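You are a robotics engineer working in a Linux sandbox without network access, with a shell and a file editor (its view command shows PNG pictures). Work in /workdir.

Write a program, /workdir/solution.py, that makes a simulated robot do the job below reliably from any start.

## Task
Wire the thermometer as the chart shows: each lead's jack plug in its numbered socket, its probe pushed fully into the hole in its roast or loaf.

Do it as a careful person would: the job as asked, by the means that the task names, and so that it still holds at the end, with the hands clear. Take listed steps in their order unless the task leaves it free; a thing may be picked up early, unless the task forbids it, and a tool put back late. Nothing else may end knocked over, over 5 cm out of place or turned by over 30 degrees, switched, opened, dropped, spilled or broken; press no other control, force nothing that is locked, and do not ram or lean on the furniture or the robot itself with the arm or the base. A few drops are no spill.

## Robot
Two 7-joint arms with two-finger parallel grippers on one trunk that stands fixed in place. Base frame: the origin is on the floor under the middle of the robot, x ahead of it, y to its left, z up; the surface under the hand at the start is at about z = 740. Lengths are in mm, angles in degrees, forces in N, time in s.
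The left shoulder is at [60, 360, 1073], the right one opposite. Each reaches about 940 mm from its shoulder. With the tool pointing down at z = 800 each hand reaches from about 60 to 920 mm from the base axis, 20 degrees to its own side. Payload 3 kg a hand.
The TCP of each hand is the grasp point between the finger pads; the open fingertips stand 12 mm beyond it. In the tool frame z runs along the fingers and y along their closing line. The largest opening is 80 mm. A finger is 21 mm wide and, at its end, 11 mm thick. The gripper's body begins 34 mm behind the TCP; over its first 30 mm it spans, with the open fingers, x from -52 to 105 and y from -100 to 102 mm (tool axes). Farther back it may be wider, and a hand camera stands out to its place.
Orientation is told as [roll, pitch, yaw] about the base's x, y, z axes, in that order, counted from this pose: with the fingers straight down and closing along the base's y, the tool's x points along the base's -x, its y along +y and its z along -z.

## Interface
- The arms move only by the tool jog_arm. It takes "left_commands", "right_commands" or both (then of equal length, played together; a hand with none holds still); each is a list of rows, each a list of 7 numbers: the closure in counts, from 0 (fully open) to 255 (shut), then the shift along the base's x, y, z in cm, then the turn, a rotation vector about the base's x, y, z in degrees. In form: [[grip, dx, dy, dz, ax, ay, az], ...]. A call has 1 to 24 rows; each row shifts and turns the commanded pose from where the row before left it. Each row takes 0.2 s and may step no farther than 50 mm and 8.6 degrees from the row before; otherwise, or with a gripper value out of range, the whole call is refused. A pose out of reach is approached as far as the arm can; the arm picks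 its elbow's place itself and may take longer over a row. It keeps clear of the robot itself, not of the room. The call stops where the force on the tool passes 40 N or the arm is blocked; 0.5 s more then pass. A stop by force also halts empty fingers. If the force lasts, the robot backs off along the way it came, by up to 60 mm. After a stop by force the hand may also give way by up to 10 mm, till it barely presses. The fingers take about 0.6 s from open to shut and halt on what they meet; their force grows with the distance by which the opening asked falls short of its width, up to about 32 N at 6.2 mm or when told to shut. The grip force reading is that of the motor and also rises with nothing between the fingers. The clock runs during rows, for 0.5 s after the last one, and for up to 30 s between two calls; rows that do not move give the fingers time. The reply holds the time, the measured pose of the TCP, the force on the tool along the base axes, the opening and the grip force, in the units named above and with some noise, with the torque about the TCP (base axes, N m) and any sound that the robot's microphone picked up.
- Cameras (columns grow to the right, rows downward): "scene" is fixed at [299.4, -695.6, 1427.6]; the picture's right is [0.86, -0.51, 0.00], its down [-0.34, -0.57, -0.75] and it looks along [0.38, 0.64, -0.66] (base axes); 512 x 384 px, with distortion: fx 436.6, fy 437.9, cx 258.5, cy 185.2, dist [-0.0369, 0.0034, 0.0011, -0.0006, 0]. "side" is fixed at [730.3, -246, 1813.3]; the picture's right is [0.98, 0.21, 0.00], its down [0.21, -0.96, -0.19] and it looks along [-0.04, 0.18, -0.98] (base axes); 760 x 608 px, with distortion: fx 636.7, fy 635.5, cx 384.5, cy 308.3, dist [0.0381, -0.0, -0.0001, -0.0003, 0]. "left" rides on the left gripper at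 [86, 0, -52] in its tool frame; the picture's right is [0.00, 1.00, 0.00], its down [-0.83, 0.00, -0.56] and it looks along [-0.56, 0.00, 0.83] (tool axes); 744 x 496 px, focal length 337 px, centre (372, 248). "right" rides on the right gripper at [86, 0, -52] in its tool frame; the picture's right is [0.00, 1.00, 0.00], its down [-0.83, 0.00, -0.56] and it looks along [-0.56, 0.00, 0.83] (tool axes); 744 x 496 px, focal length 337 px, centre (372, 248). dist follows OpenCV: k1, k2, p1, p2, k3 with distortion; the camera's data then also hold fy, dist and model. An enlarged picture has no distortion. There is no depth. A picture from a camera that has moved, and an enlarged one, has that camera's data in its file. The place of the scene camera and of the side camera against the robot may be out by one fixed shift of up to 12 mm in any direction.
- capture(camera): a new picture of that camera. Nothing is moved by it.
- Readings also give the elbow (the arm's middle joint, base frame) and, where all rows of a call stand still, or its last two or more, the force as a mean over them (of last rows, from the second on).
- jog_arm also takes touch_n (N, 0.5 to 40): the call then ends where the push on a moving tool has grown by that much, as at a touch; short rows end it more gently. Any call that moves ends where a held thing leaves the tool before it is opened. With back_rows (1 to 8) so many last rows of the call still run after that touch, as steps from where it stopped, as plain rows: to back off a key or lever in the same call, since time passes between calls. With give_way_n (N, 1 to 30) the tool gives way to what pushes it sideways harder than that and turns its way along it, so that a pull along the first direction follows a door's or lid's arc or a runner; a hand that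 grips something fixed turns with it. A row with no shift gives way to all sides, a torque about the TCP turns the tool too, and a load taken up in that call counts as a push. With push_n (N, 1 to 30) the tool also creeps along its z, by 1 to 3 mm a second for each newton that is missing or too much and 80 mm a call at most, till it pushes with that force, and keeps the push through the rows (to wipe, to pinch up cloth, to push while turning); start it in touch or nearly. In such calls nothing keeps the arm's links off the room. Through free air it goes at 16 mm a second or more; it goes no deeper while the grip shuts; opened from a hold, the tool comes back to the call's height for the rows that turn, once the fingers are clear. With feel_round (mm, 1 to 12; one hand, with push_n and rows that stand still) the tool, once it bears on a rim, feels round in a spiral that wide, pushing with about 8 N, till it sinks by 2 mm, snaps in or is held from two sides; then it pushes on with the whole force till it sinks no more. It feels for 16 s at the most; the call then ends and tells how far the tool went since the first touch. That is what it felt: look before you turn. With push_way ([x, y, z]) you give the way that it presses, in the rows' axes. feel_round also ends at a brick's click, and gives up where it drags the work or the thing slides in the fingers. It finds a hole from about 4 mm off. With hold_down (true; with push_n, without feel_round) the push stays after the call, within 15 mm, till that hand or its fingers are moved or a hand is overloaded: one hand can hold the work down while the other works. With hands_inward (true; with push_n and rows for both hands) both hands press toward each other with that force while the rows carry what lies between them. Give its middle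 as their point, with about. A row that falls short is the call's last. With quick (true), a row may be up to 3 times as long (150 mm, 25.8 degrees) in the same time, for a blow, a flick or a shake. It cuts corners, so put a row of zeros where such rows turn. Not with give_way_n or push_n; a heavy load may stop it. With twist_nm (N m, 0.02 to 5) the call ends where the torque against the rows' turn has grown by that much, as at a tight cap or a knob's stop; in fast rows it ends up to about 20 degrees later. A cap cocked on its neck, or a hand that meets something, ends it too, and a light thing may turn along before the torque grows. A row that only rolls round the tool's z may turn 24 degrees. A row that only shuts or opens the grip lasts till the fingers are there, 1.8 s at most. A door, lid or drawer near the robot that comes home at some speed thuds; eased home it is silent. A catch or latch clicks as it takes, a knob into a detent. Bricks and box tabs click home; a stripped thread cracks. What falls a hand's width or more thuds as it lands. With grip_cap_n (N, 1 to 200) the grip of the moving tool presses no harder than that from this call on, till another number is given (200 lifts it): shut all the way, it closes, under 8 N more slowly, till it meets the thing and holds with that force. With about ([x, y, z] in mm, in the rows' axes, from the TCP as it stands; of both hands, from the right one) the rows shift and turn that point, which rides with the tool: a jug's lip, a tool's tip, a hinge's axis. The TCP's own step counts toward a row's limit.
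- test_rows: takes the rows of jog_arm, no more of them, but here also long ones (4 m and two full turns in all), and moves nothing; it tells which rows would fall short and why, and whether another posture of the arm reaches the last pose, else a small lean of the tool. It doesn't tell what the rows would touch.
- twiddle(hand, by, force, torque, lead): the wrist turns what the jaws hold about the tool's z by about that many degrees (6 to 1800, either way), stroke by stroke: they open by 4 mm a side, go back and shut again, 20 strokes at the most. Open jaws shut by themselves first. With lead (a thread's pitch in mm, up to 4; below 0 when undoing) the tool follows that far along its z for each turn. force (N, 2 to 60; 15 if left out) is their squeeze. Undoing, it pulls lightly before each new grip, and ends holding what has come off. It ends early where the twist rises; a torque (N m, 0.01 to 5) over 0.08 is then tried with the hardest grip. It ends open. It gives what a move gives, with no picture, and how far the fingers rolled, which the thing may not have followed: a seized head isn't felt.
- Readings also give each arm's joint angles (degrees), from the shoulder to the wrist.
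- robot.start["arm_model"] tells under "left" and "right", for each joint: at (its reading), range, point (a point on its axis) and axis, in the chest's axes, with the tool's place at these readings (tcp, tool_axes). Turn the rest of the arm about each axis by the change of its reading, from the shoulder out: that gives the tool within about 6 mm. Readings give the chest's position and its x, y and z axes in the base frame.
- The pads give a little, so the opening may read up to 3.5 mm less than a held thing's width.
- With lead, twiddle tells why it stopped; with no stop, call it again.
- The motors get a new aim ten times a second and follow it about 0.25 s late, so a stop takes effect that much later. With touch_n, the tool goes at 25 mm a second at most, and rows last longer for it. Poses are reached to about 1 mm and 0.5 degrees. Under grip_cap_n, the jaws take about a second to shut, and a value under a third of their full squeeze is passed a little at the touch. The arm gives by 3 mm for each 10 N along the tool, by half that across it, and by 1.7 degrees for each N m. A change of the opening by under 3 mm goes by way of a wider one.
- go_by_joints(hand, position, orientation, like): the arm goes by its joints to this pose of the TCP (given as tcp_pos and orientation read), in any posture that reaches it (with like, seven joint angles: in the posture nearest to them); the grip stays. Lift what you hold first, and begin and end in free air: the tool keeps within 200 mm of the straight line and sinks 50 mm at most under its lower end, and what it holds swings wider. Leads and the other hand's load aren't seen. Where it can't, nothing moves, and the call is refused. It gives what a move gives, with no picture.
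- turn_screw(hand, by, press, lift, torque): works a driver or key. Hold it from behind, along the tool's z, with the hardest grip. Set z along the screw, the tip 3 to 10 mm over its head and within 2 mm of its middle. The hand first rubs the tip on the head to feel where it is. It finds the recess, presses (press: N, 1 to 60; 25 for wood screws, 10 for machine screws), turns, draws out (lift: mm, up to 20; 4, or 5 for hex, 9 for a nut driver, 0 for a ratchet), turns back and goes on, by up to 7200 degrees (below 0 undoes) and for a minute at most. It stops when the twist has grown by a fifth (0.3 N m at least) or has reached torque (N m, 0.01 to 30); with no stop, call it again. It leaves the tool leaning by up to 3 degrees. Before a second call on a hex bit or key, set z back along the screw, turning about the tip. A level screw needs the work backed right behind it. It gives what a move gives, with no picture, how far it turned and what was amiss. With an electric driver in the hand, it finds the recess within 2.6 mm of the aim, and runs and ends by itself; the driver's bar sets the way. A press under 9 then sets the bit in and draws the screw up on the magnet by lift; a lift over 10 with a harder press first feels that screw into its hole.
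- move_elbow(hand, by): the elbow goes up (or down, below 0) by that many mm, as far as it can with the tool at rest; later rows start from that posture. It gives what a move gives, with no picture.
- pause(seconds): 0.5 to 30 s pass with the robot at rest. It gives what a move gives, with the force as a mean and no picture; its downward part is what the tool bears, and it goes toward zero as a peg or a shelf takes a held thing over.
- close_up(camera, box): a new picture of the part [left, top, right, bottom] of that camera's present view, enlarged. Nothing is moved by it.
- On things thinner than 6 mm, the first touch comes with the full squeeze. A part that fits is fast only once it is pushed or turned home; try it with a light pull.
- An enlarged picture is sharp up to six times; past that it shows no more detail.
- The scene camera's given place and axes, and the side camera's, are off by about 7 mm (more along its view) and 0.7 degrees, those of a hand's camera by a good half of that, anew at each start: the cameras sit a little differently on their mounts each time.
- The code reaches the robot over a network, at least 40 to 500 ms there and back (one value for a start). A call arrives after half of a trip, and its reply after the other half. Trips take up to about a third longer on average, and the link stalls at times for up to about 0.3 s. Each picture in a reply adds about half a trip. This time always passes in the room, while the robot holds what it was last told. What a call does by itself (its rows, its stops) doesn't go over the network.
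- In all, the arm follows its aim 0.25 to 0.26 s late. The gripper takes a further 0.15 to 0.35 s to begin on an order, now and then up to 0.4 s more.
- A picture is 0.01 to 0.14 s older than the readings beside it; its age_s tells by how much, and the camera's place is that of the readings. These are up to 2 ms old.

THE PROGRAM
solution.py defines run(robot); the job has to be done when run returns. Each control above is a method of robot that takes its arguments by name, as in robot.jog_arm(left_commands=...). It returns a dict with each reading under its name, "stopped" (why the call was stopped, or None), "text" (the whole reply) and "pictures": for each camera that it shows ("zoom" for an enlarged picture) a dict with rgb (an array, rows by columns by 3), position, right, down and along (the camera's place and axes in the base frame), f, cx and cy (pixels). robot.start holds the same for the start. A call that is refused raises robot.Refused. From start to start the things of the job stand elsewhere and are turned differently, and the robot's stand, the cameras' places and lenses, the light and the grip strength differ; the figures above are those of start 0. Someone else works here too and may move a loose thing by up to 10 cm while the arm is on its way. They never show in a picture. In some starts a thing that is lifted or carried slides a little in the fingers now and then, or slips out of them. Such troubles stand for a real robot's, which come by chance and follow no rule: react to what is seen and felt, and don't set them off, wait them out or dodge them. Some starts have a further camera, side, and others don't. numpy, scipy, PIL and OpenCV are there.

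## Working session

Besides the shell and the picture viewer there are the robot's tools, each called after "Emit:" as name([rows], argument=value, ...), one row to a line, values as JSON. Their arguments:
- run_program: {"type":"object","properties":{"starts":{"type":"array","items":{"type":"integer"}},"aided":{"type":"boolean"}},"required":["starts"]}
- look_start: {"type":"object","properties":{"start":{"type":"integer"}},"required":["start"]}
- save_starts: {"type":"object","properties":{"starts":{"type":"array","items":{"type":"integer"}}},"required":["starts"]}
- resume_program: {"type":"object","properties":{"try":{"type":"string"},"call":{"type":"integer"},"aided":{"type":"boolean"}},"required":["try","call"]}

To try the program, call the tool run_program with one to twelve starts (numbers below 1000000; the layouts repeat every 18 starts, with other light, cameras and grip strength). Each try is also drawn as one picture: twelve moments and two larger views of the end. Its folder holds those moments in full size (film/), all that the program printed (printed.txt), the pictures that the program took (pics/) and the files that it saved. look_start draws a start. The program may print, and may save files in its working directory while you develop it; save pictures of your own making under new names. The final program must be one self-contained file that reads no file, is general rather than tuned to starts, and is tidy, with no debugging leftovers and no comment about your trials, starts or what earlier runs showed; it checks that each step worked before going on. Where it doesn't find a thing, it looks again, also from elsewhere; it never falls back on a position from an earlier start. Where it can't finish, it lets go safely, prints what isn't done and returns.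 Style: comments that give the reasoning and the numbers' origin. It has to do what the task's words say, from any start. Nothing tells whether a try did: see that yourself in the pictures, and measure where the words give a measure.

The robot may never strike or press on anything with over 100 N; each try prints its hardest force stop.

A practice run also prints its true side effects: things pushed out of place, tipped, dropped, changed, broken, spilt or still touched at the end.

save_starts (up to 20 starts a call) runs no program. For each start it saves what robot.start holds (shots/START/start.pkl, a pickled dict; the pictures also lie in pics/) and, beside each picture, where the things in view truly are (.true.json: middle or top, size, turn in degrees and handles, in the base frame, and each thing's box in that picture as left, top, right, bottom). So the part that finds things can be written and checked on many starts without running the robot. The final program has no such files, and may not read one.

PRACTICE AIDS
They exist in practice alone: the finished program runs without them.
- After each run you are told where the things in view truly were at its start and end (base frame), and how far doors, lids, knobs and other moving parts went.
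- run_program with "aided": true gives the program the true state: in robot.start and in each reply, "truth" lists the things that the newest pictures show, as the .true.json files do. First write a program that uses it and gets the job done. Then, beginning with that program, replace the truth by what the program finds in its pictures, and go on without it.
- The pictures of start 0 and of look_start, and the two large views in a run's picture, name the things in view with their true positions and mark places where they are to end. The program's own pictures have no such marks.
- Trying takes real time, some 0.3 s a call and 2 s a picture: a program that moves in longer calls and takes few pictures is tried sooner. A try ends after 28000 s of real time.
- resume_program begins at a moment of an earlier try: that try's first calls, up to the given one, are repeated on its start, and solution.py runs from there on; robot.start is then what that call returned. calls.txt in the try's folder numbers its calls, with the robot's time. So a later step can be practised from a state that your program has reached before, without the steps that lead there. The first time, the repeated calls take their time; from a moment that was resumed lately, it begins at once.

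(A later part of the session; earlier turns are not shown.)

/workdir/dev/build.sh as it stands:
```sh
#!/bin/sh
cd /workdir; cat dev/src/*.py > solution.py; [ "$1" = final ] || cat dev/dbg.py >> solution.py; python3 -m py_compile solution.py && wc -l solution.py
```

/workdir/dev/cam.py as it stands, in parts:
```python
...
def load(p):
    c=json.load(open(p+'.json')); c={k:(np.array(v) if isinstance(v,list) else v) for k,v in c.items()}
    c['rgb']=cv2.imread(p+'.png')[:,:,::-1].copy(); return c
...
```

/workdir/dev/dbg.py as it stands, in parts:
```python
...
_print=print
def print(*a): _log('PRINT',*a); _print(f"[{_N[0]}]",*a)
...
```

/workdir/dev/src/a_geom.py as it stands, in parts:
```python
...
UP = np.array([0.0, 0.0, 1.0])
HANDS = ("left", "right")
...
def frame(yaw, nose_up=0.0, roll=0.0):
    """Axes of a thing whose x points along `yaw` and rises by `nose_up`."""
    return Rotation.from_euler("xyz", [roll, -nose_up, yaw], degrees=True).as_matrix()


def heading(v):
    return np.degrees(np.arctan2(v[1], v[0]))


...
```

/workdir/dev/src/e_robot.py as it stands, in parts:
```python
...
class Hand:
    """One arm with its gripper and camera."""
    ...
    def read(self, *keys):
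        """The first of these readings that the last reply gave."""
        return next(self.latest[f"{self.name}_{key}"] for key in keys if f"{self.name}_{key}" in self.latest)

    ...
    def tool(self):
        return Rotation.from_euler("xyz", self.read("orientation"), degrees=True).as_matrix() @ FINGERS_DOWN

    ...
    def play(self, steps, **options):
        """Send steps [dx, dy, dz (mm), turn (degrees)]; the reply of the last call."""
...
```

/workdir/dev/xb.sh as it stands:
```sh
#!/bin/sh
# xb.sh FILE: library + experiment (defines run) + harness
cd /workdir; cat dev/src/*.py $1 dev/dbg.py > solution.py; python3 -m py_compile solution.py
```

```bash
cd /workdir && for x in "029_start42" "031_start46" "031_start48" "032_start54" "032_start64"; do echo == $x; n=$(grep -n "did not snap" runs/$x/log.txt | head -1 | cut -d: -f1); head -$n runs/$x/log.txt | tail -48 | grep -E "push|straighten r|fit|feel" | sed -E 's/g 255 //; s/push_home>//; s/ w [0-9.]+//' | cut -c1-130 | head -24; done
```

```text
== 029_start42
[261] fit red plug [763.1 -55.3 789.3] yaw -1.5 up 1.9 q 0.80 tool [-3.1 0.2 12.7] lean 29.9 err [2.1 -1.3 0.4] 88
[268] straighten l 4 [0 0 0] grip_=2 -> [752.9 -52.9 799.4] [-12 -31 4] F [-0.2 -0.4 -0.4] T [764 -55 789] 88
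[269] straighten l 4 [-0.3 0.4 0.6] [0 -2 0] -> [752.4 -52.4 799.3] [-12 -33 5] F [1.7 -2.5 -1.2] T [763 -54 789] 88
[270] straighten l 4 [0 0 0] grip_=200 -> [752.4 -52.4 799.3] [-12 -33 5] F [1.5 -2.4 -0.7] T [763 -54 789] 88
[271] fit red plug [761.8 -55 788.8] yaw -2.1 up 2.4 q 0.74 tool [-2.3 -0 12.5] lean 31.6 err [1.8 -1 -0.1] 88
[275] straighten l 4 [0 0 0] grip_=2 -> [752.4 -52.7 799.3] [-12 -33 5] F [-0.1 -0.9 -0.3] T [763 -54 789] 88
[276] straighten l 3 [0 -0.1 0.8] [0 0 1] -> [752.4 -52.4 799.6] [-12 -33 6] F [0.2 -1.4 -1.5] T [763 -55 789] 88
[277] straighten l 4 [0 0 0] grip_=200 -> [752.4 -52.5 799.7] [-12 -33 6] F [-0.4 -1 -2.2] T [763 -55 789] 88
[278] fit red plug [760.2 -55.9 788.9] yaw -1.7 up 1.6 q 0.77 tool [-1.8 -0.1 12.3] lean 31.9 err [0.2 -1 0 ] 88
[282] straighten l 4 [0 0 0] grip_=2 -> [752.4 -52.5 799.5] [-12 -33 5] F [-0.2 -0.5 -0.4] T [763 -55 789] 88
[283] straighten l 3 [-0.1 -0 0.6] [0 0 1] -> [753.3 -53.2 799 ] [-12 -33 6] F [0.4 -0.6 -0.7] T [763 -55 789] 88
[284] straighten l 4 [0 0 0] grip_=200 -> [753.2 -52.8 799.5] [-12 -33 6] F [0.9 -2.2 -1.6] T [763 -55 789] 88
[285] push l 8 [2 -0.1 0 ] -> [753.3 -52.9 799.5] [-12 -33 6] F [-5.7 -0.1 0.4] T [763 -55 789] 88
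[286] push l 8 [2 -0.1 0 ] -> [753.6 -54.3 797.7] [-12 -33 6] F [-6.4 -1.4 -0.5] T [765 -56 789] 88
[287] push>give_way l 2 [-0 -0.5 -0.2] -> [754.1 -54.7 797.7] [-12 -33 6] F [-6.8 -1.1 -0.4] T [766 -56 789] 88
[288] push l 8 [2 -0.1 0 ] -> [755.8 -55.1 798.1] [-12 -33 6] F [-7 -1.9 -0.4] T [767 -57 789] 88
[289] push>give_way l 2 [-0 -0.7 -0.1] -> [755.8 -55.1 798.1] [-12 -33 6] F [-7.3 -2.1 -0.3] T [767 -57 789] 88
[290] push l 8 [2 -0.1 0 ] -> [758.3 -55.2 797.3] [-12 -33 6] F [-7.3 -1.9 0 ] T [770 -57 788] 89
[291] push>give_way l 2 [-0 -0.7 0 ] -> [758.3 -55.2 797.3] [-12 -33 6] F [-8 -1.5 -0.2] T [770 -57 788] 89
[292] push l 8 [2 -0.1 0 ] -> [759.3 -56.1 798.6] [-12 -33 6] F [-6.4 -2.8 -1.6] T [772 -58 788] 89
[293] push>give_way l 2 [-0 -1 -0.5] -> [759.3 -56.2 798.6] [-12 -33 6] F [-5.1 -1.7 -1 ] T [772 -58 788] 89
[294] push l 8 [2 -0.1 0 ] -> [762.1 -56.9 797.9] [-12 -33 6] F [-5.8 -1.8 -0.8] T [773 -59 788] 90
[295] push>give_way l 2 [-0 -0.7 -0.3] -> [762.1 -56.9 797.9] [-12 -33 6] F [-6.4 -2.2 -1.8] T [773 -59 788] 90
[296] push l 8 [2 -0.1 0 ] -> [763.8 -58.3 797.5] [-12 -33 6] F [-4.5 -3.6 -2.4] T [776 -59 788] 90
== 031_start46
[158] straighten l 4 [0 0 0] grip_=2 -> [756.7 5.2 797.5] [-23 -31 17] F [0.1 -0.1 0.6] T [769 4 789] 88
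[159] straighten l 3 [0 0 1.6] [0 0 1] -> [757 5.6 800.4] [-24 -31 18] F [-0.4 -0.2 -1.2] T [769 4 790] 85
[160] straighten l 4 [0 0 0] grip_=200 -> [757 5.6 800.4] [-24 -31 18] F [-0.2 0.2 -0.1] T [769 4 790] 85
[161] push l 8 [2 0.1 0 ] -> [757 5.5 800.5] [-23 -31 18] F [-5.9 2.4 0.9] T [769 4 790] 85
[162] push>give_way l 2 [-0 0.8 0.3] -> [757.1 5.6 800.4] [-23 -31 18] F [-4.7 1.7 0.7] T [769 4 790] 85
[163] push l 8 [2 0.1 0 ] -> [757.2 5.5 800.5] [-23 -31 18] F [-8.4 2 1.5] T [769 4 790] 85
[164] push>give_way l 2 [-0 0.7 0.5] -> [757.2 5.6 800.6] [-23 -31 18] F [-7.8 1 -0.1] T [769 4 790] 85
[165] push l 8 [2 0.1 0 ] -> [758.7 6.4 799.6] [-23 -31 18] F [-8.5 -0.6 -0.1] T [771 3 790] 85
[166] push l 8 [2 0.1 0 ] -> [759.9 4.6 799.3] [-24 -31 18] F [-9.6 0.1 1 ] T [772 3 790] 85
[167] push l 8 [2 0.1 0 ] -> [761.3 5.9 799.2] [-24 -31 17] F [-9.7 -1.9 1.3] T [774 3 790] 85
[168] push>give_way l 2 [0 -0.5 0.4] -> [761.7 5.7 799.3] [-23 -31 17] F [-8.9 -1.2 0.5] T [775 2 790] 85
[169] plug_in>push_home l 4 [-3 -0.1 0 ] -> [761.6 5.7 799.1] [-24 -31 18] F [-2.8 -2.7 0.7] T [775 2 790] 86
[170] fit red plug [771.4 1.1 791.1] yaw 3.1 up 2.0 q 0.77 tool [-2.8 -0.5 12.7] lean 32.0 err [-0.7 -0.7 1.2] 86
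[177] straighten l 4 [0 0 0] grip_=2 -> [761.5 6.2 798.9] [-24 -31 18] F [0.1 -2.6 -0.7] T [774 3 790] 86
[178] straighten l 4 [-0.2 -0.4 1 ] [0 -2 1] -> [762.7 3.8 799.6] [-24 -33 19] F [-0.8 1 -2.4] T [775 2 790] 85
[179] straighten l 4 [0 0 0] grip_=200 -> [762.7 3.7 799.7] [-24 -32 19] F [-0.7 0.8 -3.4] T [775 2 790] 85
[180] fit red plug [771 1.7 791.3] yaw 3.2 up 1.6 q 0.72 tool [-1.2 -0.5 13 ] lean 34.2 err [-1.1 -0.1 1.4] 85
[181] push l 8 [2 0.1 0 ] -> [763.1 3.4 799.6] [-24 -32 19] F [-6.3 1.5 -1.4] T [775 2 790] 85
[182] push>give_way l 2 [-0 0.5 -0.5] -> [763.2 3.5 799.6] [-24 -33 19] F [-7.3 0.9 -1.1] T [775 2 790] 85
[183] push l 8 [2 0.1 0 ] -> [764.3 3.7 801 ] [-24 -32 19] F [-7 -1.2 -1.4] T [777 1 790] 85
[184] push>give_way l 2 [0 -0.3 -0.5] -> [764.3 3.7 801 ] [-24 -32 19] F [-6.8 -2.8 -2.2] T [777 1 790] 85
[185] push l 8 [2 0.1 0 ] -> [766.9 3.1 800.2] [-24 -33 19] F [-7 -1.4 -0.6] T [779 0 790] 86
[186] push>give_way l 2 [0 -0.4 -0.2] -> [767 3.1 800.2] [-24 -33 19] F [-6 -2.4 -0.8] T [779 0 790] 86
[187] push l 8 [2 0.1 0 ] -> [767.8 2.9 800.7] [-24 -33 18] F [-6.2 -2.9 -1.6] T [780 0 790] 85
== 031_start48
[288] straighten r 4 [0 0 0] grip_=2 -> [730.9 -274.6 792.3] [21 -15 -7] F [-0.2 -0.3 0.1] T [761 -273 785] 90
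[289] straighten r 10 [-1.1 0 -0.4] [0 -8 -3] -> [730.5 -275 791.7] [21 -22 -10] F [-0.3 -0.2 -0.7] T [762 -273 785] 90
[290] straighten r 4 [0 0 0] grip_=200 -> [730.5 -275 791.7] [21 -22 -10] F [0.2 -0.1 -0.4] T [762 -273 785] 90
[291] fit blue probe [741.1 -274.5 786.2] yaw -3.5 up 3.9 q 0.60 tool [-8.6 -0.1 10.6] lean 19.3 err [-0.8 -2.8 2.6] 90
[291] fit blue probe [743.2 -273 782.5] yaw 0.5 up -4.9 q 0.70 tool [-8.9 0.2 15.1] lean 28.9 err [1.1 0.2 -4.2] 90
[291] fit blue probe [741.1 -274.7 786.2] yaw -3.9 up 3.8 q 0.60 tool [-8.6 -0.2 10.5] lean 19.2 err [-0.8 -3.1 2.5] 90
[291] fit blue probe [743.3 -273.5 782 ] yaw -0.9 up -6.1 q 0.77 tool [-8.9 -0.5 15.4] lean 29.5 err [1.2 -0.8 -5.1] 90
[293] straighten r 4 [0 0 0] grip_=2 -> [730.5 -275 791.6] [21 -22 -10] F [-0.2 -0.2 0 ] T [762 -273 785] 90
[294] straighten r 9 [-1.4 0.9 -7.8] [0 -6 -1] -> [729.9 -275.1 788 ] [23 -28 -12] F [0.6 -1.3 4.6] T [762 -273 782] 94
[295] straighten r 4 [0 0 0] grip_=200 -> [729.9 -275.1 788 ] [23 -28 -11] F [0.6 -1.2 3.9] T [762 -273 782] 94
[296] fit blue probe [741.1 -272.5 779.6] yaw -1.2 up 0.3 q 0.86 tool [-8 -0.4 13.5] lean 29.4 err [-0.9 0 -2.3] 94
[297] push r 8 [5 -0.1 0 ] -> [731.4 -273.5 787 ] [23 -28 -11] F [-9.8 -1.3 5.6] T [763 -273 782] 94
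[298] push>give_way r 2 [-0 -0.6 1 ] -> [731.5 -273.5 787.1] [23 -28 -11] F [-7.9 -1.1 3.8] T [763 -273 782] 94
[299] push r 8 [5 -0.1 0 ] -> [736.6 -273.5 786.7] [23 -28 -11] F [-7.1 -0.3 3.8] T [769 -273 782] 93
[300] push>give_way r 2 [-0 -0.2 1 ] -> [736.7 -273.6 787 ] [23 -28 -11] F [-6.4 0.3 2.8] T [769 -273 783] 93
[301] push r 8 [5 -0.1 0 ] -> [741.6 -275.5 787.4] [23 -28 -11] F [-7.5 0 3.7] T [773 -273 783] 93
[302] push>give_way r 2 [-0 -0.1 1 ] -> [741.7 -275.5 787.6] [23 -28 -11] F [-6.6 1.2 2.1] T [773 -273 783] 93
[303] push r 8 [5 -0.1 0 ] -> [746.4 -275.6 788.4] [23 -28 -11] F [-5.8 -0.4 1.5] T [778 -273 783] 93
[304] push>give_way r 2 [-0 -0.2 0.5] -> [746.6 -275.7 789.2] [23 -28 -11] F [-3.8 1 0.6] T [779 -273 783] 92
[305] push r 8 [5 -0.1 0 ] -> [747.8 -275.2 789.2] [23 -28 -11] F [-11.5 -1.3 2.7] T [781 -273 783] 92
[306] push>give_way r 2 [-0 -0.6 0.9] -> [749.8 -274.4 789.7] [23 -28 -11] F [-8.4 -1.2 0.6] T [782 -273 783] 92
[307] push r 8 [5 -0.1 0 ] -> [751.8 -275.2 788.7] [23 -28 -11] F [-11.1 -0.6 1.2] T [786 -273 784] 92
[308] push>give_way r 2 [-0 -0.3 0.4] -> [751.9 -275.2 788.7] [23 -28 -11] F [-10.9 -0.3 -0.2] T [786 -273 784] 92
[309] probe_in>push_home r 4 [-3 0.1 0 ] -> [751.9 -275.3 789 ] [23 -28 -11] F [-2.5 1.2 -0.3] T [786 -273 784] 92
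== 032_start54
[585] fit red probe [670.3 -358.6 783.1] yaw -11.1 up 0.5 q 0.84 tool [-15.1 -0.2 13.4] lean 14.7 err [2 -0.1 -2.8] 89
[587] fit red probe [670.5 -361.2 782.6] yaw -11.3 up 0.5 q 0.83 tool [-15.1 -0.2 13.4] lean 14.7 err [2.4 -1.6 -2.2] 89
[588] enter>feel r 24 [16.1 -3.1 0 ] touch=2.5 -> [666.7 -358.8 793.1] [0 -15 -11] F [0 0.1 -0.1] row 23 changed by as much as was
[589] enter>feel r 17 [11.5 -2.2 0 ] touch=2.5 -> [673 -359.7 792.8] [0 -15 -11] F [0.3 -1.5 0 ] row 10 changed by as much as was 
[590] enter>feel r 8 [5.2 -1 0 ] touch=2.5 -> [678.2 -360.8 793.2] [0 -15 -11] F [0.2 -0.6 0.1] row 8 changed by as much as was as
[591] fit red probe [694.5 -363.6 783.1] yaw -11.4 up 0.6 q 0.87 tool [-15 -0.2 13.3] lean 14.6 err [1.9 0.9 -1.7] 89
[593] straighten r 4 [0 0 0] grip_=2 -> [677.9 -360.5 791.6] [0 -15 -10] F [-0.6 -0.8 0.2] T [712 -368 785] 90
[594] straighten r 4 [-0.2 -0.8 2.2] [0 -1 0] -> [677 -360.6 796.3] [0 -16 -11] F [0 -0.3 -0.7] T [712 -368 786] 88
[595] straighten r 4 [0 0 0] grip_=200 -> [677 -360.6 796.2] [0 -16 -11] F [-0.1 -0.3 -0.3] T [712 -368 786] 88
[596] push r 8 [4.9 -1 0 ] -> [681.7 -361.7 795.4] [0 -16 -10] F [-7.2 1.5 -0.1] T [716 -369 787] 88
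[597] push r 8 [4.9 -1 0 ] -> [685 -362.2 795 ] [0 -16 -11] F [-8 1.7 0.7] T [719 -369 786] 88
[598] push r 8 [4.9 -1 0 ] -> [691.2 -362.3 793.9] [0 -16 -11] F [-8 1.5 1.2] T [725 -370 786] 88
[599] push>give_way r 2 [-0 -0.1 0.5] -> [691.3 -362.4 794 ] [0 -16 -11] F [-6.6 1 -0.4] T [725 -370 786] 88
[600] push r 8 [4.9 -1 0 ] -> [697.1 -363.8 795.2] [0 -16 -11] F [-4.8 0.4 -1.7] T [730 -371 786] 88
[601] push>give_way r 2 [-0 -0.2 -0.5] -> [697.1 -363.8 795.2] [0 -16 -11] F [-3.8 1.8 -0.9] T [730 -371 786] 88
[602] push r 8 [4.9 -1 0 ] -> [700.1 -364.8 794.7] [0 -16 -11] F [-9.5 1.5 -0 ] T [734 -371 786] 88
[603] push r 8 [4.9 -1 0 ] -> [703.1 -364.8 793.6] [0 -16 -11] F [-12.2 1.2 1.1] T [738 -372 786] 88
[604] push>give_way r 2 [-0.1 -0.4 0.4] -> [703.3 -364.8 793.7] [0 -16 -11] F [-10.9 1.1 0.1] T [738 -372 786] 88
[605] put_in>push_home r 4 [-2.9 0.6 0 ] -> [703.4 -365 794.1] [0 -16 -11] F [-2.7 1.1 -2.9] T [738 -372 786] 88
[611] straighten r 4 [0 0 0] grip_=2 -> [703.6 -365.3 792.6] [0 -16 -11] F [-2.7 0.6 -1.4] T [738 -372 786] 89
[612] straighten r 3 [-0.3 0.1 0.6] -> [703.6 -365.3 792.7] [0 -16 -11] F [-0 0.3 -2.1] T [738 -372 786] 89
[613] straighten r 4 [0 0 0] grip_=200 -> [703.6 -365.3 792.9] [0 -16 -11] F [-0.2 -0.1 -2.5] T [738 -372 786] 89
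[614] push r 8 [4.9 -1 0 ] -> [706.3 -367.2 793.6] [0 -16 -11] F [-9.6 1.4 -0.1] T [740 -373 786] 89
[615] push r 8 [4.9 -1 0 ] -> [710.8 -366.9 794 ] [0 -16 -11] F [-8.8 0.8 -1.1] T [745 -373 786] 89
== 032_start64
[230] enter>feel l 5 [3.1 0.1 0 ] touch=2.5 -> [751.1 113.2 795.1] [22 -25 -6] F [0.3 -0.8 -0.4] row 3 changed by as much as was a
[231] fit blue plug [759.1 116.7 786.9] yaw 2.6 up 2.3 q 0.94 tool [-2.6 0.1 11.8] lean 24.0 err [1.1 0.8 0 ] 92
[233] straighten l 4 [0 0 0] grip_=2 -> [750.4 111.7 796 ] [22 -25 -5] F [0.1 0.8 0.6] T [760 116 787] 92
[234] straighten l 12 [-0.9 1.9 -0.6] [1 -9 -4] -> [750.1 112.9 793.9] [25 -33 -12] F [-0 -1.2 -0.3] T [760 117 786] 94
[235] straighten l 4 [0 0 0] grip_=200 -> [748.7 113.9 794.5] [25 -34 -12] F [0 -0.5 -0.4] T [760 117 786] 95
[236] push l 8 [2 0.1 0 ] -> [750.9 113 793.8] [25 -34 -12] F [-2.5 -1 -1.4] T [761 117 786] 95
[237] push>give_way l 2 [0 -0.3 -0.5] -> [751 113 793.8] [25 -34 -12] F [-2.8 -0.9 -0.7] T [761 117 786] 95
[238] push l 8 [2 0.1 0 ] -> [752.2 113.8 794.3] [25 -34 -12] F [-3.1 0.8 -0.4] T [763 117 786] 95
[239] push l 8 [2 0.1 0 ] -> [753.7 113 793.8] [25 -34 -12] F [-8.6 1.5 2.4] T [764 117 786] 95
[240] push>give_way l 2 [-0 0.6 0.8] -> [753.8 113.1 793.8] [25 -34 -12] F [-6.6 0.8 0.7] T [764 117 786] 95
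[241] push l 8 [2 0.1 0 ] -> [755.7 114.2 794 ] [25 -33 -12] F [-5.6 1.1 -1.7] T [766 118 786] 95
[242] push>give_way l 2 [-0 0.5 -0.6] -> [755.7 114.2 794 ] [25 -33 -12] F [-6.8 0.7 -0.9] T [766 118 786] 95
[243] push l 8 [2 0.1 0 ] -> [759.5 115.3 793.4] [25 -33 -11] F [-6.7 1.9 0.1] T [769 119 786] 95
[244] push>give_way l 2 [-0 0.7 -0 ] -> [759.5 115.4 793.4] [25 -34 -12] F [-7 1 -0.2] T [769 119 786] 95
[245] push l 8 [2 0.1 0 ] -> [759.6 115.6 793.9] [25 -34 -12] F [-9 2.2 2.6] T [769 119 786] 95
[246] push>give_way l 2 [-0 0.9 0.8] -> [760.7 115.5 794.9] [25 -33 -11] F [-6 2.2 0 ] T [771 120 786] 95
[247] push l 8 [2 0.1 0 ] -> [762.3 116.6 793.5] [25 -33 -11] F [-6.9 0.8 0.4] T [772 120 786] 95
[248] push l 8 [2 0.1 0 ] -> [763.2 117.3 795.2] [25 -33 -11] F [-8.8 2.5 0.3] T [774 120 786] 95
[249] push>give_way l 2 [-0 0.9 0 ] -> [763.2 117.3 795.2] [25 -33 -11] F [-7.3 1.1 -0.5] T [774 120 786] 95
[250] push l 8 [2 0.1 0 ] -> [766.2 117.6 794.1] [24 -33 -12] F [-8.6 1.3 1.7] T [776 121 786] 94
[251] push>give_way l 2 [-0 0.5 0.5] -> [766.3 117.6 794.2] [24 -33 -12] F [-7.6 1.4 0.3] T [776 121 786] 94
[252] put_in>push_home l 4 [-3 -0.1 0 ] -> [766.3 117.7 794.2] [24 -33 -11] F [2.1 0.8 -3.8] T [776 121 786] 94
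[256] straighten l 4 [0 0 0] grip_=2 -> [766.1 117.8 794.3] [24 -34 -11] F [2.6 0.3 1.2] T [776 121 786] 94
[257] straighten l 3 [0.1 -0.2 -0.2] -> [766.1 117.8 794.3] [24 -34 -11] F [2.8 1 1.8] T [776 121 786] 94
```

```bash
cd /workdir && python3 - <<'E'
import json
d=json.load(open('shots/0/pics/000_side.true.json'))
print(type(d), d.keys() if isinstance(d,dict) else '')
for t in (d['things'] if isinstance(d,dict) and 'things' in d else d):
    if isinstance(t,dict) and any(k in t['name'] for k in('therm','tin','blue','pork')): print(t)
E
cat > dev/x6.py <<'E'


def run(robot):
    latest=dict(robot.start)
    name=[n for n in HANDS if latest[n+'_gripper_width']<20][0]
    hand=Hand(robot,name,latest); hand.grip=255
    def tr(r):
        T={t['name']:t for t in r['truth']}
        t=min((t for t in T.values() if 'plug' in t['name'] or 'probe' in t['name']),key=lambda t:np.linalg.norm(np.array(t['centre'])-hand.tcp))
        return t,T
    def meas(tag,n=4):
        F=[];M=[]
        for _ in range(n):
            r=hand.play([np.zeros(6)]*4); F.append(hand.read('mean force')); M.append(hand.read('torque'))
        t,T=tr(robot.capture(camera=name))
        F=np.mean(F,0); Ms=np.array(M)*1000; M=Ms.mean(0)
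        _print(tag,'F',F,'M',M.round(),'sd',Ms.std(0).round(),'Mpin',(M-np.cross(pin()-hand.tcp,F)).round(),'tcp',hand.tcp,t['centre'],t['tilt'],t.get('turn'),hand.heard)
        return t,T
    t,T=tr(robot.capture(camera=name)); _print(t); _print({k:(v['centre'] if 'centre' in v else v.get('top'),v.get('turn')) for k,v in T.items() if 'therm' in k})
    way=frame(heading(-hand.tool[:,0]*[1,1,0]+hand.tool[:,2]*[1,1,0]*0.6))[:,0]
    way=frame(WAYYAW)[:,0]
    local=(np.array(t['centre'])+way*(18 if 'plug' in t['name'] else 36)-hand.tcp)@hand.tool
    pin=lambda: hand.tcp+hand.tool@local
    meas('start')
    left=np.cross(UP,way)
    for a in STEPS:
        hand.play([np.r_[0,0,0,left*a/3]]*3+[np.zeros(6)]*2,about=(pin()-hand.tcp).tolist())
        meas(f'pitch {a}',3)
    for k in range(4):
        hand.play([np.r_[way*0.5,0,0,0]]*4); meas('push',1)
        if 'snap' in hand.heard: break
E
(echo "WAYYAW=2.6; STEPS=(-2,-2,-2,-2,2,2)"; cat dev/x6.py) > dev/x6g.py; dev/xb.sh dev/x6g.py; grep -n "^2[34][0-9] " runs/032_start64/calls.txt | sed -n 9,12p
```

```text
<class 'dict'> dict_keys(['time_s', 'things'])
{'name': 'blue probe lead', 'centre': [671.0, -105.0, 742.0], 'corners': [[675.0, -351.0, 746.0], [675.0, -351.0, 746.0], [672.0, 142.0, 746.0], [672.0, 142.0, 746.0]], 'top_z': 746.0, 'box': [341, 199, 405, 482]}
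{'name': 'blue jack plug', 'centre': [672.0, 166.0, 746.0], 'size': [12.0, 12.0, 50.0], 'yaw': -179.0, 'tilt': 90, 'foot_top_z': [740.0, 752.0], 'box': [401, 173, 412, 200]}
{'name': 'blue probe', 'centre': [675.0, -400.0, 747.0], 'size': [14.0, 14.0, 100.0], 'yaw': -1.0, 'tilt': 90, 'foot_top_z': [740.0, 754.0], 'box': [327, 482, 345, 546]}
{'name': 'pork roast', 'centre': [854.0, -252.0, 782.0], 'size': [110.0, 165.0, 77.0], 'yaw': -101.0, 'tilt': 0, 'foot_top_z': [744.0, 821.0], 'box': [407, 397, 525, 498]}
{'name': 'roasting tin', 'centre': [843.0, -321.0, 749.0], 'size': [290.0, 200.0, 18.0], 'yaw': -101.0, 'tilt': 0, 'foot_top_z': [740.0, 758.0], 'box': [358, 383, 538, 602]}
{'name': 'grey thermometer', 'centre': [813.0, -40.0, 804.0], 'size': [170.0, 100.0, 128.0], 'yaw': -90.0, 'tilt': 0, 'foot_top_z': [740.0, 868.0], 'box': [424, 243, 514, 370]}
238:238 449.4 s jog_arm
239:239 451.6 s jog_arm
240:240 452.7 s jog_arm
241:241 454.9 s jog_arm
```

Emit:
resume_program(try="032_start64", call=240, aided=true)

```text
start 64: the program ran to its end; ended at 505 s after 48 calls; force stops 0; side effects: th blue lead jack is still touched; th yellow lead jack is still touched; th red lead is still touched; picture: runs/033_start64/film.png
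truly, at the start (base frame, mm): blue probe lead middle [659.0, -19.0, 742.0]; blue jack plug middle [662.0, 252.0, 746.0], turned -179.0 degrees; blue probe middle [657.0, -315.0, 747.0], turned -1.0 degrees; yellow probe lead middle [553.0, 119.0, 742.0]; yellow jack plug middle [535.0, -151.0, 746.0], turned 178.0 degrees; yellow probe middle [573.0, 414.0, 747.0], turned -5.0 degrees; green probe lead middle [679.0, 111.0, 742.0]; green jack plug middle [669.0, -160.0, 746.0], turned 180.0 degrees; green probe middle [690.0, 406.0, 747.0], turned -3.0 degrees; red probe lead middle [569.0, -19.0, 742.0]; red jack plug middle [590.0, 251.0, 746.0], turned 178.0 degrees; red probe middle [547.0, -314.0, 747.0], turned -5.0 degrees; meat loaf middle [823.0, -266.0, 780.0], turned -90.0 degrees; pork roast middle [820.0, -126.0, 782.0], turned -90.0 degrees; roasting tin middle [823.0, -196.0, 749.0], turned -90.0 degrees; bread loaf middle [825.0, 244.0, 794.0], turned -90.0 degrees
truly, at the end (base frame, mm): blue probe lead middle [651.0, -38.0, 748.0]; blue jack plug middle [770.0, 119.0, 785.0], turned 71.0 degrees; blue probe middle [656.0, -318.0, 748.0], turned -180.0 degrees; yellow probe lead middle [579.0, 180.0, 751.0]; yellow jack plug middle [773.0, 81.0, 788.0], turned -111.0 degrees; yellow probe middle [573.0, 430.0, 748.0], turned -25.0 degrees; green probe lead middle [679.0, 111.0, 742.0]; green jack plug middle [669.0, -160.0, 746.0], turned 178.0 degrees; green probe middle [690.0, 407.0, 747.0], turned -3.0 degrees; red probe lead middle [612.0, -65.0, 752.0]; red jack plug middle [776.0, 5.0, 788.0], turned -88.0 degrees; red probe middle [536.0, -315.0, 748.0], turned 155.0 degrees; grey thermometer middle [837.0, 63.0, 804.0], turned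 -89.0 degrees; bread loaf middle [825.0, 244.0, 794.0], turned -90.0 degrees; roasting tin middle [823.0, 314.0, 749.0], turned -90.0 degrees; pork roast middle [820.0, -126.0, 782.0], turned -90.0 degrees
{'name': 'blue jack plug', 'centre': [763.0, 117.0, 786.0], 'size': [12.0, 12.0, 50.0], 'yaw': 81.0, 'tilt': 94, 'foot_top_z': [777.0, 796.0]}
{'grey thermometer': ([833.0, 63.0, 804.0], None)}
start F [-5.3  0.9  1.6] M [10.  8. 72.] sd [ 7. 19. 11.] Mpin [-5. 15. 17.] tcp [751.8 112.4 793.3] [763.0, 117.0, 786.0] 94 None 
pitch -2 F [-6.8  1.7  1.3] M [20. 53. 77.] sd [14.  9. 17.] Mpin [  3.  49. -10.] tcp [752.2 113.9 793.6] [763.0, 117.0, 785.0] 96 None 
pitch -2 F [-6.1  0.9  0.1] M [20. 97. 43.] sd [ 8. 17. 17.] Mpin [ 15.  68. -17.] tcp [752.8 113.3 792.5] [764.0, 117.0, 785.0] 98 None 
pitch -2 F [-5.8  2.1 -0.7] M [-17. 170. 107.] sd [19. 24. 12.] Mpin [-22. 125.  12.] tcp [751.6 113.7 791.9] [764.0, 117.0, 784.0] 100 None 
pitch -2 F [-5.2  0.4  0.7] M [ -3. 143.  37.] sd [12.  9. 12.] Mpin [ -8. 148.  -2.] tcp [752.3 113.3 788.9] [764.0, 117.0, 783.0] 102 None 
pitch 2 F [-5.6  0.5  1.1] M [ 3. 87. 53.] sd [ 9.  5. 17.] Mpin [-5. 97.  8.] tcp [752.  113.8 791.1] [764.0, 117.0, 784.0] 100 None 
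pitch 2 F [-5.9  0.7  1. ] M [27. 67. 67.] sd [26.  5. 29.] Mpin [18. 66. 15.] tcp [751.9 113.3 791.9] [764.0, 117.0, 785.0] 98 None 
push F [-11.7   2.4   1.8] M [-10.  70. 120.] sd [0. 0. 0.] Mpin [-32.  65. -15.] tcp [752.1 113.7 792.4] [764.0, 117.0, 785.0] 98 None 
push F [-12.1   2.6   2.1] M [ 30.  80. 110.] sd [0. 0. 0.] Mpin [  5.  81. -34.] tcp [753.7 114.6 792.8] [765.0, 118.0, 785.0] 98 None 
push F [-12.8   3.8   2.8] M [ 30.  20. 150.] sd [0. 0. 0.] Mpin [ -5.  38. -33.] tcp [755.6 113.8 792.6] [767.0, 118.0, 785.0] 98 None 
push F [-11.    3.8   2.3] M [ 30.  90. 140.] sd [0. 0. 0.] Mpin [ -2. 103. -31.] tcp [759.6 115.9 792.3] [770.0, 119.0, 785.0] 98 None
```

```bash
cd /workdir && (echo "WAYYAW=2.6; STEPS=(2,2,2,2,-2,-2)"; cat dev/x6.py) > dev/x6g.py; dev/xb.sh dev/x6g.py
```

```text
(no output)
```

Emit:
resume_program(try="032_start64", call=240, aided=true)

```text
start 64: the program ran to its end; ended at 499 s after 42 calls; force stops 0; side effects: th blue lead jack is still touched; picture: runs/034_start64/film.png
truly, at the start (base frame, mm): blue probe lead middle [659.0, -19.0, 742.0]; blue jack plug middle [662.0, 252.0, 746.0], turned -179.0 degrees; blue probe middle [657.0, -315.0, 747.0], turned -1.0 degrees; yellow probe lead middle [553.0, 119.0, 742.0]; yellow jack plug middle [535.0, -151.0, 746.0], turned 178.0 degrees; yellow probe middle [573.0, 414.0, 747.0], turned -5.0 degrees; green probe lead middle [679.0, 111.0, 742.0]; green jack plug middle [669.0, -160.0, 746.0], turned 180.0 degrees; green probe middle [690.0, 406.0, 747.0], turned -3.0 degrees; red probe lead middle [569.0, -19.0, 742.0]; red jack plug middle [590.0, 251.0, 746.0], turned 178.0 degrees; red probe middle [547.0, -314.0, 747.0], turned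 -5.0 degrees; meat loaf middle [823.0, -266.0, 780.0], turned -90.0 degrees; pork roast middle [820.0, -126.0, 782.0], turned -90.0 degrees; roasting tin middle [823.0, -196.0, 749.0], turned -90.0 degrees; bread loaf middle [825.0, 244.0, 794.0], turned -90.0 degrees
truly, at the end (base frame, mm): blue probe lead middle [650.0, -38.0, 750.0]; blue jack plug middle [768.0, 117.0, 788.0], turned 89.0 degrees; blue probe middle [656.0, -318.0, 748.0], turned -180.0 degrees; yellow probe lead middle [577.0, 179.0, 751.0]; yellow jack plug middle [769.0, 79.0, 788.0], turned -100.0 degrees; yellow probe middle [573.0, 430.0, 748.0], turned -25.0 degrees; green probe lead middle [679.0, 111.0, 742.0]; green jack plug middle [669.0, -160.0, 746.0], turned 178.0 degrees; green probe middle [690.0, 407.0, 747.0], turned -3.0 degrees; red probe lead middle [611.0, -65.0, 753.0]; red jack plug middle [775.0, 3.0, 788.0], turned -87.0 degrees; red probe middle [536.0, -315.0, 748.0], turned 155.0 degrees; grey thermometer middle [833.0, 63.0, 804.0], turned -87.0 degrees; bread loaf middle [825.0, 244.0, 794.0], turned -90.0 degrees; roasting tin middle [823.0, 314.0, 749.0], turned -90.0 degrees; pork roast middle [820.0, -126.0, 782.0], turned -90.0 degrees
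{'name': 'blue jack plug', 'centre': [763.0, 117.0, 786.0], 'size': [12.0, 12.0, 50.0], 'yaw': 81.0, 'tilt': 94, 'foot_top_z': [777.0, 796.0]}
{'grey thermometer': ([833.0, 63.0, 804.0], None)}
start F [-5.3  0.9  1.6] M [10.  8. 72.] sd [ 7. 19. 11.] Mpin [-5. 15. 18.] tcp [751.8 112.4 793.3] [763.0, 117.0, 786.0] 94 None 
pitch 2 F [-5.8  1.7  1.6] M [33. 10. 90.] sd [ 9. 16.  8.] Mpin [11. 10. 10.] tcp [753.3 114.  795.9] [764.0, 117.0, 787.0] 93 None 
pitch 2 F [-2.9  0.4  1.3] M [10. -7. 13.] sd [ 8.  9. 25.] Mpin [ -0.   4. -13.] tcp [753.4 113.  797.2] [764.0, 117.0, 788.0] 91 None 
pitch 2 F [-4.3  2.   0.7] M [13. 37. 90.] sd [12.  9.  8.] Mpin [-11.  13.  10.] tcp [753.5 113.9 798.6] [764.0, 117.0, 789.0] 88 None 
pitch 2 F [-6.1  0.8  1.6] M [ 27. -27.  47.] sd [12. 12. 17.] Mpin [ 10. -52.  -8.] tcp [754.2 112.6 799. ] [764.0, 117.0, 789.0] 87 None 
pitch -2 F [-3.8  0.5  1.1] M [13. -7. 53.] sd [ 9.  9. 17.] Mpin [  2. -14.  19.] tcp [754.3 113.9 797.8] [764.0, 117.0, 789.0] 89 None 
pitch -2 F [-3.2  0.3  0.6] M [ 7. 17. 60.] sd [ 5. 17. 24.] Mpin [ 1.  3. 35.] tcp [753.8 113.4 796.3] [764.0, 117.0, 788.0] 91 None 
push F [-6.7  1.5  1.2] M [10.  0. 70.] sd [0. 0. 0.] Mpin [-10. -26.  -8.] tcp [754.3 112.6 797.7] [765.0, 117.0, 788.0] 91 None 
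push F [-6.   0.7  1.1] M [ 0. 30. 70.] sd [0. 0. 0.] Mpin [-13.   7.  17.] tcp [757.2 114.  796.1] [768.0, 117.0, 788.0] 91 None snap
```

```bash
cd /workdir && python3 - <<'E'
s=open('dev/x6.py').read()
s=s.replace("""    way=frame(heading(-hand.tool[:,0]*[1,1,0]+hand.tool[:,2]*[1,1,0]*0.6))[:,0]
    way=frame(WAYYAW)[:,0]
""","""    way=frame(heading(np.cross(hand.tool[:,1],UP)))[:,0]
    way=frame(0 if 'green' in t['name'] else -11.2 if 'red probe' in t['name'] else -1 if 'blue probe' in t['name'] else 3)[:,0]
""")
s=s.replace("(18 if 'plug' in t['name'] else 36)","(18 if 'plug' in t['name'] else 34)")
s=s.replace("""    for a in STEPS:
        hand.play([np.r_[0,0,0,left*a/3]]*3""","""    for a,ax in [(a,left) for a in (2,2,-4,-2,-2,4)]+[(a,UP) for a in (2,-4,2)]:
        hand.play([np.r_[0,0,0,ax*a/3]]*3""").replace("meas(f'pitch {a}',3)","meas(f'{\"yaw\" if ax is UP else \"pitch\"} {a}',3)")
s=s.replace("'M',M.round(),'sd',Ms.std(0).round(),","").replace("t.get('turn'),","")
s=s.replace("_print(t); _print({k:(v['centre'] if 'centre' in v else v.get('top'),v.get('turn')) for k,v in T.items() if 'therm' in k})","_print({k:(v['centre'],v.get('yaw')) for k,v in T.items() if 'therm' in k or 'loaf' in k or 'roast' in k})")
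open('dev/x6.py','w').write(s)
E
dev/xb.sh dev/x6.py
```

```text
(no output)
```

Emit:
resume_program(try="032_start61", call=426, aided=true)

```text
start 61: the program ran to its end; ended at 1020 s after 54 calls; force stops 0; side effects: th green lead jack is still touched; picture: runs/035_start61/film.png
truly, at the start (base frame, mm): blue probe lead middle [623.0, 105.0, 742.0]; blue jack plug middle [606.0, 374.0, 746.0], turned -172.0 degrees; blue probe middle [650.0, -189.0, 747.0], turned 3.0 degrees; yellow probe lead middle [542.0, 108.0, 742.0]; yellow jack plug middle [547.0, -163.0, 746.0], turned -177.0 degrees; yellow probe middle [536.0, 404.0, 747.0], turned 0.0 degrees; green probe lead middle [680.0, 108.0, 742.0]; green jack plug middle [683.0, -163.0, 746.0], turned -178.0 degrees; green probe middle [677.0, 404.0, 747.0], turned 0.0 degrees; red probe lead middle [632.0, 20.0, 743.0]; red jack plug middle [660.0, 282.0, 746.0], turned -163.0 degrees; red probe middle [589.0, -271.0, 747.0], turned -10.0 degrees; bread loaf middle [826.0, 207.0, 794.0], turned -90.0 degrees; beef roast middle [820.0, 347.0, 786.0], turned -90.0 degrees; roasting tin middle [824.0, 277.0, 749.0], turned -90.0 degrees; small trussed chicken middle [628.0, 574.0, 785.0], turned -90.0 degrees
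truly, at the end (base frame, mm): blue probe lead middle [576.0, 166.0, 745.0]; blue jack plug middle [611.0, 364.0, 746.0], turned -57.0 degrees; blue probe middle [607.0, -106.0, 748.0], turned -179.0 degrees; yellow probe lead middle [548.0, 76.0, 750.0]; yellow jack plug middle [751.0, 29.0, 788.0], turned -90.0 degrees; yellow probe middle [582.0, 267.0, 748.0], turned -38.0 degrees; green probe lead middle [658.0, 135.0, 755.0]; green jack plug middle [752.0, -10.0, 788.0], turned -164.0 degrees; green probe middle [642.0, 410.0, 748.0], turned -167.0 degrees; red probe lead middle [614.0, 23.0, 743.0]; red jack plug middle [620.0, 293.0, 747.0], turned 174.0 degrees; red probe middle [589.0, -270.0, 748.0], turned -10.0 degrees; grey thermometer middle [813.0, 10.0, 804.0], turned -90.0 degrees; pork roast middle [823.0, -176.0, 782.0], turned -85.0 degrees; bread loaf middle [826.0, 207.0, 794.0], turned -90.0 degrees; roasting tin middle [832.0, -246.0, 749.0], turned -85.0 degrees
{'grey thermometer': ([813.0, 10.0, 804.0], -90.0), 'pork roast': ([823.0, -176.0, 782.0], -85.0), 'bread loaf': ([826.0, 207.0, 794.0], -90.0), 'roasting tin': ([832.0, -246.0, 749.0], -85.0)}
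start F [-5.7  0.1 -0.6] Mpin [-6. -1. -5.] tcp [734.6 -10.  803.7] [750.0, -9.0, 788.0] 91 
pitch 2 F [-4.   0.3 -0.4] Mpin [ 16. -42. -11.] tcp [735.9  -8.9 804.2] [751.0, -9.0, 788.0] 89 snap
pitch 2 F [-4.1  0.8 -0.8] Mpin [ -2. -55. -30.] tcp [736.3  -9.4 804.9] [751.0, -9.0, 789.0] 87 snap
pitch -4 F [-4.2  0.5 -1.3] Mpin [ 11. -12.   9.] tcp [735.8  -9.4 803.1] [751.0, -9.0, 788.0] 91 snap
pitch -2 F [-2.1  2.2 -1.5] Mpin [20. 15. 12.] tcp [735.9  -9.  802.2] [751.0, -10.0, 787.0] 92 snap
pitch -2 F [-5.9  1.1 -0.8] Mpin [-10.  27. -20.] tcp [735.6  -9.2 801.8] [751.0, -10.0, 787.0] 92 snap
pitch 4 F [-2.8  1.5 -0.1] Mpin [-9. -1.  7.] tcp [736.5 -10.2 803.9] [751.0, -10.0, 788.0] 89 snap
yaw 2 F [-2.4  2.1 -0.1] Mpin [-15. -29. -62.] tcp [736.2 -10.9 804.2] [752.0, -10.0, 788.0] 89 snap
yaw -4 F [-3.3  1.6 -0.2] Mpin [  9. -10.  10.] tcp [736.1  -8.2 803.4] [752.0, -9.0, 788.0] 89 snap
yaw 2 F [-4.1  1.7  0.6] Mpin [24.  5.  2.] tcp [735.7 -10.9 804.3] [752.0, -10.0, 788.0] 89 snap
push F [-5.8  1.9 -0.4] Mpin [ -9. -23.   8.] tcp [735.9 -11.  804.4] [752.0, -10.0, 788.0] 89 snap
```

Emit:
resume_program(try="032_start54", call=602, aided=true)

```text
start 54: the program ran to its end; ended at 1267 s after 63 calls; force stops 0; side effects: none; picture: runs/036_start54/film.png
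truly, at the start (base frame, mm): blue probe lead middle [671.0, -105.0, 742.0]; blue jack plug middle [672.0, 166.0, 746.0], turned -179.0 degrees; blue probe middle [675.0, -401.0, 747.0], turned -1.0 degrees; yellow probe lead middle [606.0, 49.0, 743.0]; yellow jack plug middle [569.0, -220.0, 746.0], turned -103.0 degrees; yellow probe middle [647.0, 341.0, 747.0], turned -9.0 degrees; green probe lead middle [662.0, -2.0, 744.0]; green jack plug middle [693.0, -263.0, 746.0], turned 169.0 degrees; green probe middle [600.0, 286.0, 747.0], turned 3.0 degrees; red probe lead middle [565.0, -77.0, 742.0]; red jack plug middle [543.0, 193.0, 746.0], turned -174.0 degrees; red probe middle [588.0, -372.0, 747.0], turned 4.0 degrees; bread loaf middle [868.0, 164.0, 794.0], turned -84.0 degrees; beef roast middle [846.0, 302.0, 786.0], turned -84.0 degrees; grey thermometer middle [813.0, -40.0, 804.0], turned -90.0 degrees
truly, at the end (base frame, mm): blue probe lead middle [622.0, -91.0, 757.0]; blue jack plug middle [752.0, 17.0, 788.0], turned -88.0 degrees; blue probe middle [757.0, -233.0, 785.0], turned -101.0 degrees; yellow probe lead middle [621.0, 90.0, 750.0]; yellow jack plug middle [755.0, -21.0, 788.0], turned 111.0 degrees; yellow probe middle [655.0, 348.0, 747.0], turned -4.0 degrees; green probe lead middle [643.0, 44.0, 755.0]; green jack plug middle [755.0, -59.0, 788.0], turned 104.0 degrees; green probe middle [589.0, 304.0, 747.0], turned 21.0 degrees; red probe lead middle [591.0, -123.0, 751.0]; red jack plug middle [750.0, -97.0, 788.0], turned -39.0 degrees; red probe middle [592.0, -361.0, 747.0], turned 14.0 degrees; meat loaf middle [830.0, -391.0, 780.0], turned -101.0 degrees; roasting tin middle [843.0, -322.0, 749.0], turned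 -101.0 degrees; pork roast middle [854.0, -252.0, 782.0], turned -101.0 degrees; beef roast middle [884.0, 308.0, 786.0], turned -85.0 degrees
{'meat loaf': ([830.0, -391.0, 780.0], -101.0), 'roasting tin': ([843.0, -322.0, 749.0], -101.0), 'pork roast': ([854.0, -252.0, 782.0], -101.0), 'beef roast': ([884.0, 308.0, 786.0], -85.0)}
start F [-0.   0.1  0. ] Mpin [11. 12. 10.] tcp [ 689.2 -360.8  808.4] [592.0, -361.0, 747.0] 90 
pitch 2 F [ 0.1  0.  -0. ] Mpin [-5. 27. 11.] tcp [ 690.  -361.6  805.7] [592.0, -361.0, 747.0] 90 
pitch 2 F [0.1 0.1 0. ] Mpin [ 7. -3. 10.] tcp [ 691.7 -363.1  803.3] [592.0, -361.0, 747.0] 90 
pitch -4 F [-0.  -0.   0.1] Mpin [-7. -6.  4.] tcp [ 688.4 -362.   808.5] [592.0, -361.0, 747.0] 90 
pitch -2 F [-0.1 -0.1  0. ] Mpin [ -8. -16.  -4.] tcp [ 686.3 -361.4  811.3] [592.0, -361.0, 747.0] 90 
pitch -2 F [-0.1 -0.   0.1] Mpin [-1. -8.  6.] tcp [ 685.2 -359.6  812.2] [592.0, -361.0, 747.0] 90 
pitch 4 F [-0.1  0.1  0.1] Mpin [  1. -14.  11.] tcp [ 688.6 -360.6  808. ] [592.0, -361.0, 747.0] 90 
yaw 2 F [-0.  -0.1  0.2] Mpin [ 17. -22.   1.] tcp [ 688.4 -357.6  808.6] [592.0, -361.0, 747.0] 90 
yaw -4 F [-0.1  0.   0. ] Mpin [-1. -3. -2.] tcp [ 688.3 -361.8  807.6] [592.0, -361.0, 747.0] 90 
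yaw 2 F [ 0.1 -0.   0.1] Mpin [ 7. -5. 16.] tcp [ 688.9 -360.4  807. ] [592.0, -361.0, 747.0] 90 
push F [ 0.   0.  -0.1] Mpin [20. 26. 50.] tcp [ 690.9 -361.2  809.6] [592.0, -361.0, 747.0] 90 
push F [-0.1  0.1 -0.2] Mpin [-6. 46.  6.] tcp [ 691.4 -361.4  808.7] [592.0, -361.0, 747.0] 90 
push F [ 0.1 -0.1  0. ] Mpin [ -1. -18.  -9.] tcp [ 695.  -359.8  808.9] [592.0, -361.0, 747.0] 90 
push F [-0.1 -0.3  0.1] Mpin [ 47.   4. -46.] tcp [ 695.7 -362.3  808.9] [592.0, -361.0, 747.0] 90
```

Emit:
resume_program(try="031_start46", call=164, aided=true)

```text
start 46: the program ran to its end; ended at 360 s after 63 calls; force stops 0; side effects: th red lead jack is still touched; picture: runs/037_start46/film.png
truly, at the start (base frame, mm): blue probe lead middle [659.0, -19.0, 742.0]; blue jack plug middle [662.0, 252.0, 746.0], turned -179.0 degrees; blue probe middle [657.0, -315.0, 747.0], turned -1.0 degrees; yellow probe lead middle [553.0, 119.0, 742.0]; yellow jack plug middle [535.0, -151.0, 746.0], turned 178.0 degrees; yellow probe middle [573.0, 415.0, 747.0], turned -5.0 degrees; green probe lead middle [679.0, 111.0, 742.0]; green jack plug middle [669.0, -160.0, 746.0], turned 180.0 degrees; green probe middle [690.0, 407.0, 747.0], turned -3.0 degrees; red probe lead middle [569.0, -19.0, 742.0]; red jack plug middle [589.0, 251.0, 746.0], turned 178.0 degrees; red probe middle [548.0, -314.0, 747.0], turned -5.0 degrees; bread loaf middle [825.0, 244.0, 794.0], turned -90.0 degrees
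truly, at the end (base frame, mm): blue probe lead middle [659.0, -19.0, 742.0]; blue jack plug middle [662.0, 252.0, 746.0], turned -179.0 degrees; blue probe middle [657.0, -315.0, 747.0], turned -1.0 degrees; yellow probe lead middle [600.0, 125.0, 749.0]; yellow jack plug middle [773.0, 79.0, 788.0], turned 106.0 degrees; yellow probe middle [559.0, 375.0, 748.0], turned 172.0 degrees; green probe lead middle [679.0, 111.0, 742.0]; green jack plug middle [669.0, -160.0, 746.0], turned 179.0 degrees; green probe middle [690.0, 407.0, 747.0], turned -3.0 degrees; red probe lead middle [616.0, -100.0, 749.0]; red jack plug middle [774.0, 3.0, 790.0], turned -99.0 degrees; red probe middle [534.0, -357.0, 748.0], turned -31.0 degrees; grey thermometer middle [837.0, 63.0, 804.0], turned -87.0 degrees; pork roast middle [820.0, -126.0, 782.0], turned -90.0 degrees; roasting tin middle [823.0, -196.0, 749.0], turned -90.0 degrees; bread loaf middle [825.0, 244.0, 794.0], turned -90.0 degrees
{'grey thermometer': ([835.0, 64.0, 804.0], -88.0), 'pork roast': ([820.0, -126.0, 782.0], -90.0), 'roasting tin': ([823.0, -196.0, 749.0], -90.0), 'bread loaf': ([825.0, 244.0, 794.0], -90.0)}
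start F [-2.3 -1.1 -1.5] Mpin [-12.  15.  11.] tcp [754.1   7.6 799. ] [767.0, 4.0, 790.0] 86 
pitch 2 F [-2.4 -2.2 -1.2] Mpin [-4.  5.  5.] tcp [754.6   7.3 800.7] [767.0, 4.0, 790.0] 84 
pitch 2 F [-3.2 -0.8 -0.1] Mpin [-9.  3. -8.] tcp [756.4   7.9 801.9] [768.0, 4.0, 791.0] 83 
pitch -4 F [-0.5 -2.6 -2.3] Mpin [  5.   8. -27.] tcp [755.3   6.  799.5] [768.0, 4.0, 790.0] 86 
pitch -2 F [-0.3 -2.8 -2.4] Mpin [  9.   2. -21.] tcp [756.3   6.1 797.6] [768.0, 5.0, 789.0] 88 
pitch -2 F [-0.5 -4.8 -3.9] Mpin [-28.  40. -46.] tcp [755.3   5.8 797.7] [768.0, 5.0, 788.0] 90 
pitch 4 F [-1.1 -2.5 -2.1] Mpin [-10.  35.   1.] tcp [754.9   6.1 799.3] [768.0, 5.0, 790.0] 86 
yaw 2 F [-0.4 -1.1 -3.5] Mpin [-26.   4. -22.] tcp [755.9   5.3 799. ] [768.0, 4.0, 790.0] 86 
yaw -4 F [-0.5  1.1 -3.3] Mpin [-2. 17.  7.] tcp [756.    7.3 798.8] [768.0, 5.0, 790.0] 85 
yaw 2 F [-0.7 -2.7 -3.4] Mpin [ -2.  11. -22.] tcp [756.2   7.9 799.2] [768.0, 5.0, 790.0] 86 
push F [-5.1 -1.2 -2.2] Mpin [-25.  38. -19.] tcp [757.9   8.2 800.1] [769.0, 5.0, 790.0] 85 
push F [-6.2 -2.1 -2.1] Mpin [  3. -11.  -9.] tcp [757.5   6.  799.6] [770.0, 4.0, 790.0] 85 
push F [-6.4 -2.  -2. ] Mpin [  3. -19.  21.] tcp [759.7   5.9 799.2] [772.0, 3.0, 790.0] 85 
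push F [-7.8 -1.4 -0.1] Mpin [  2. -32.  13.] tcp [763.1   4.5 800.8] [774.0, 3.0, 790.0] 85
```

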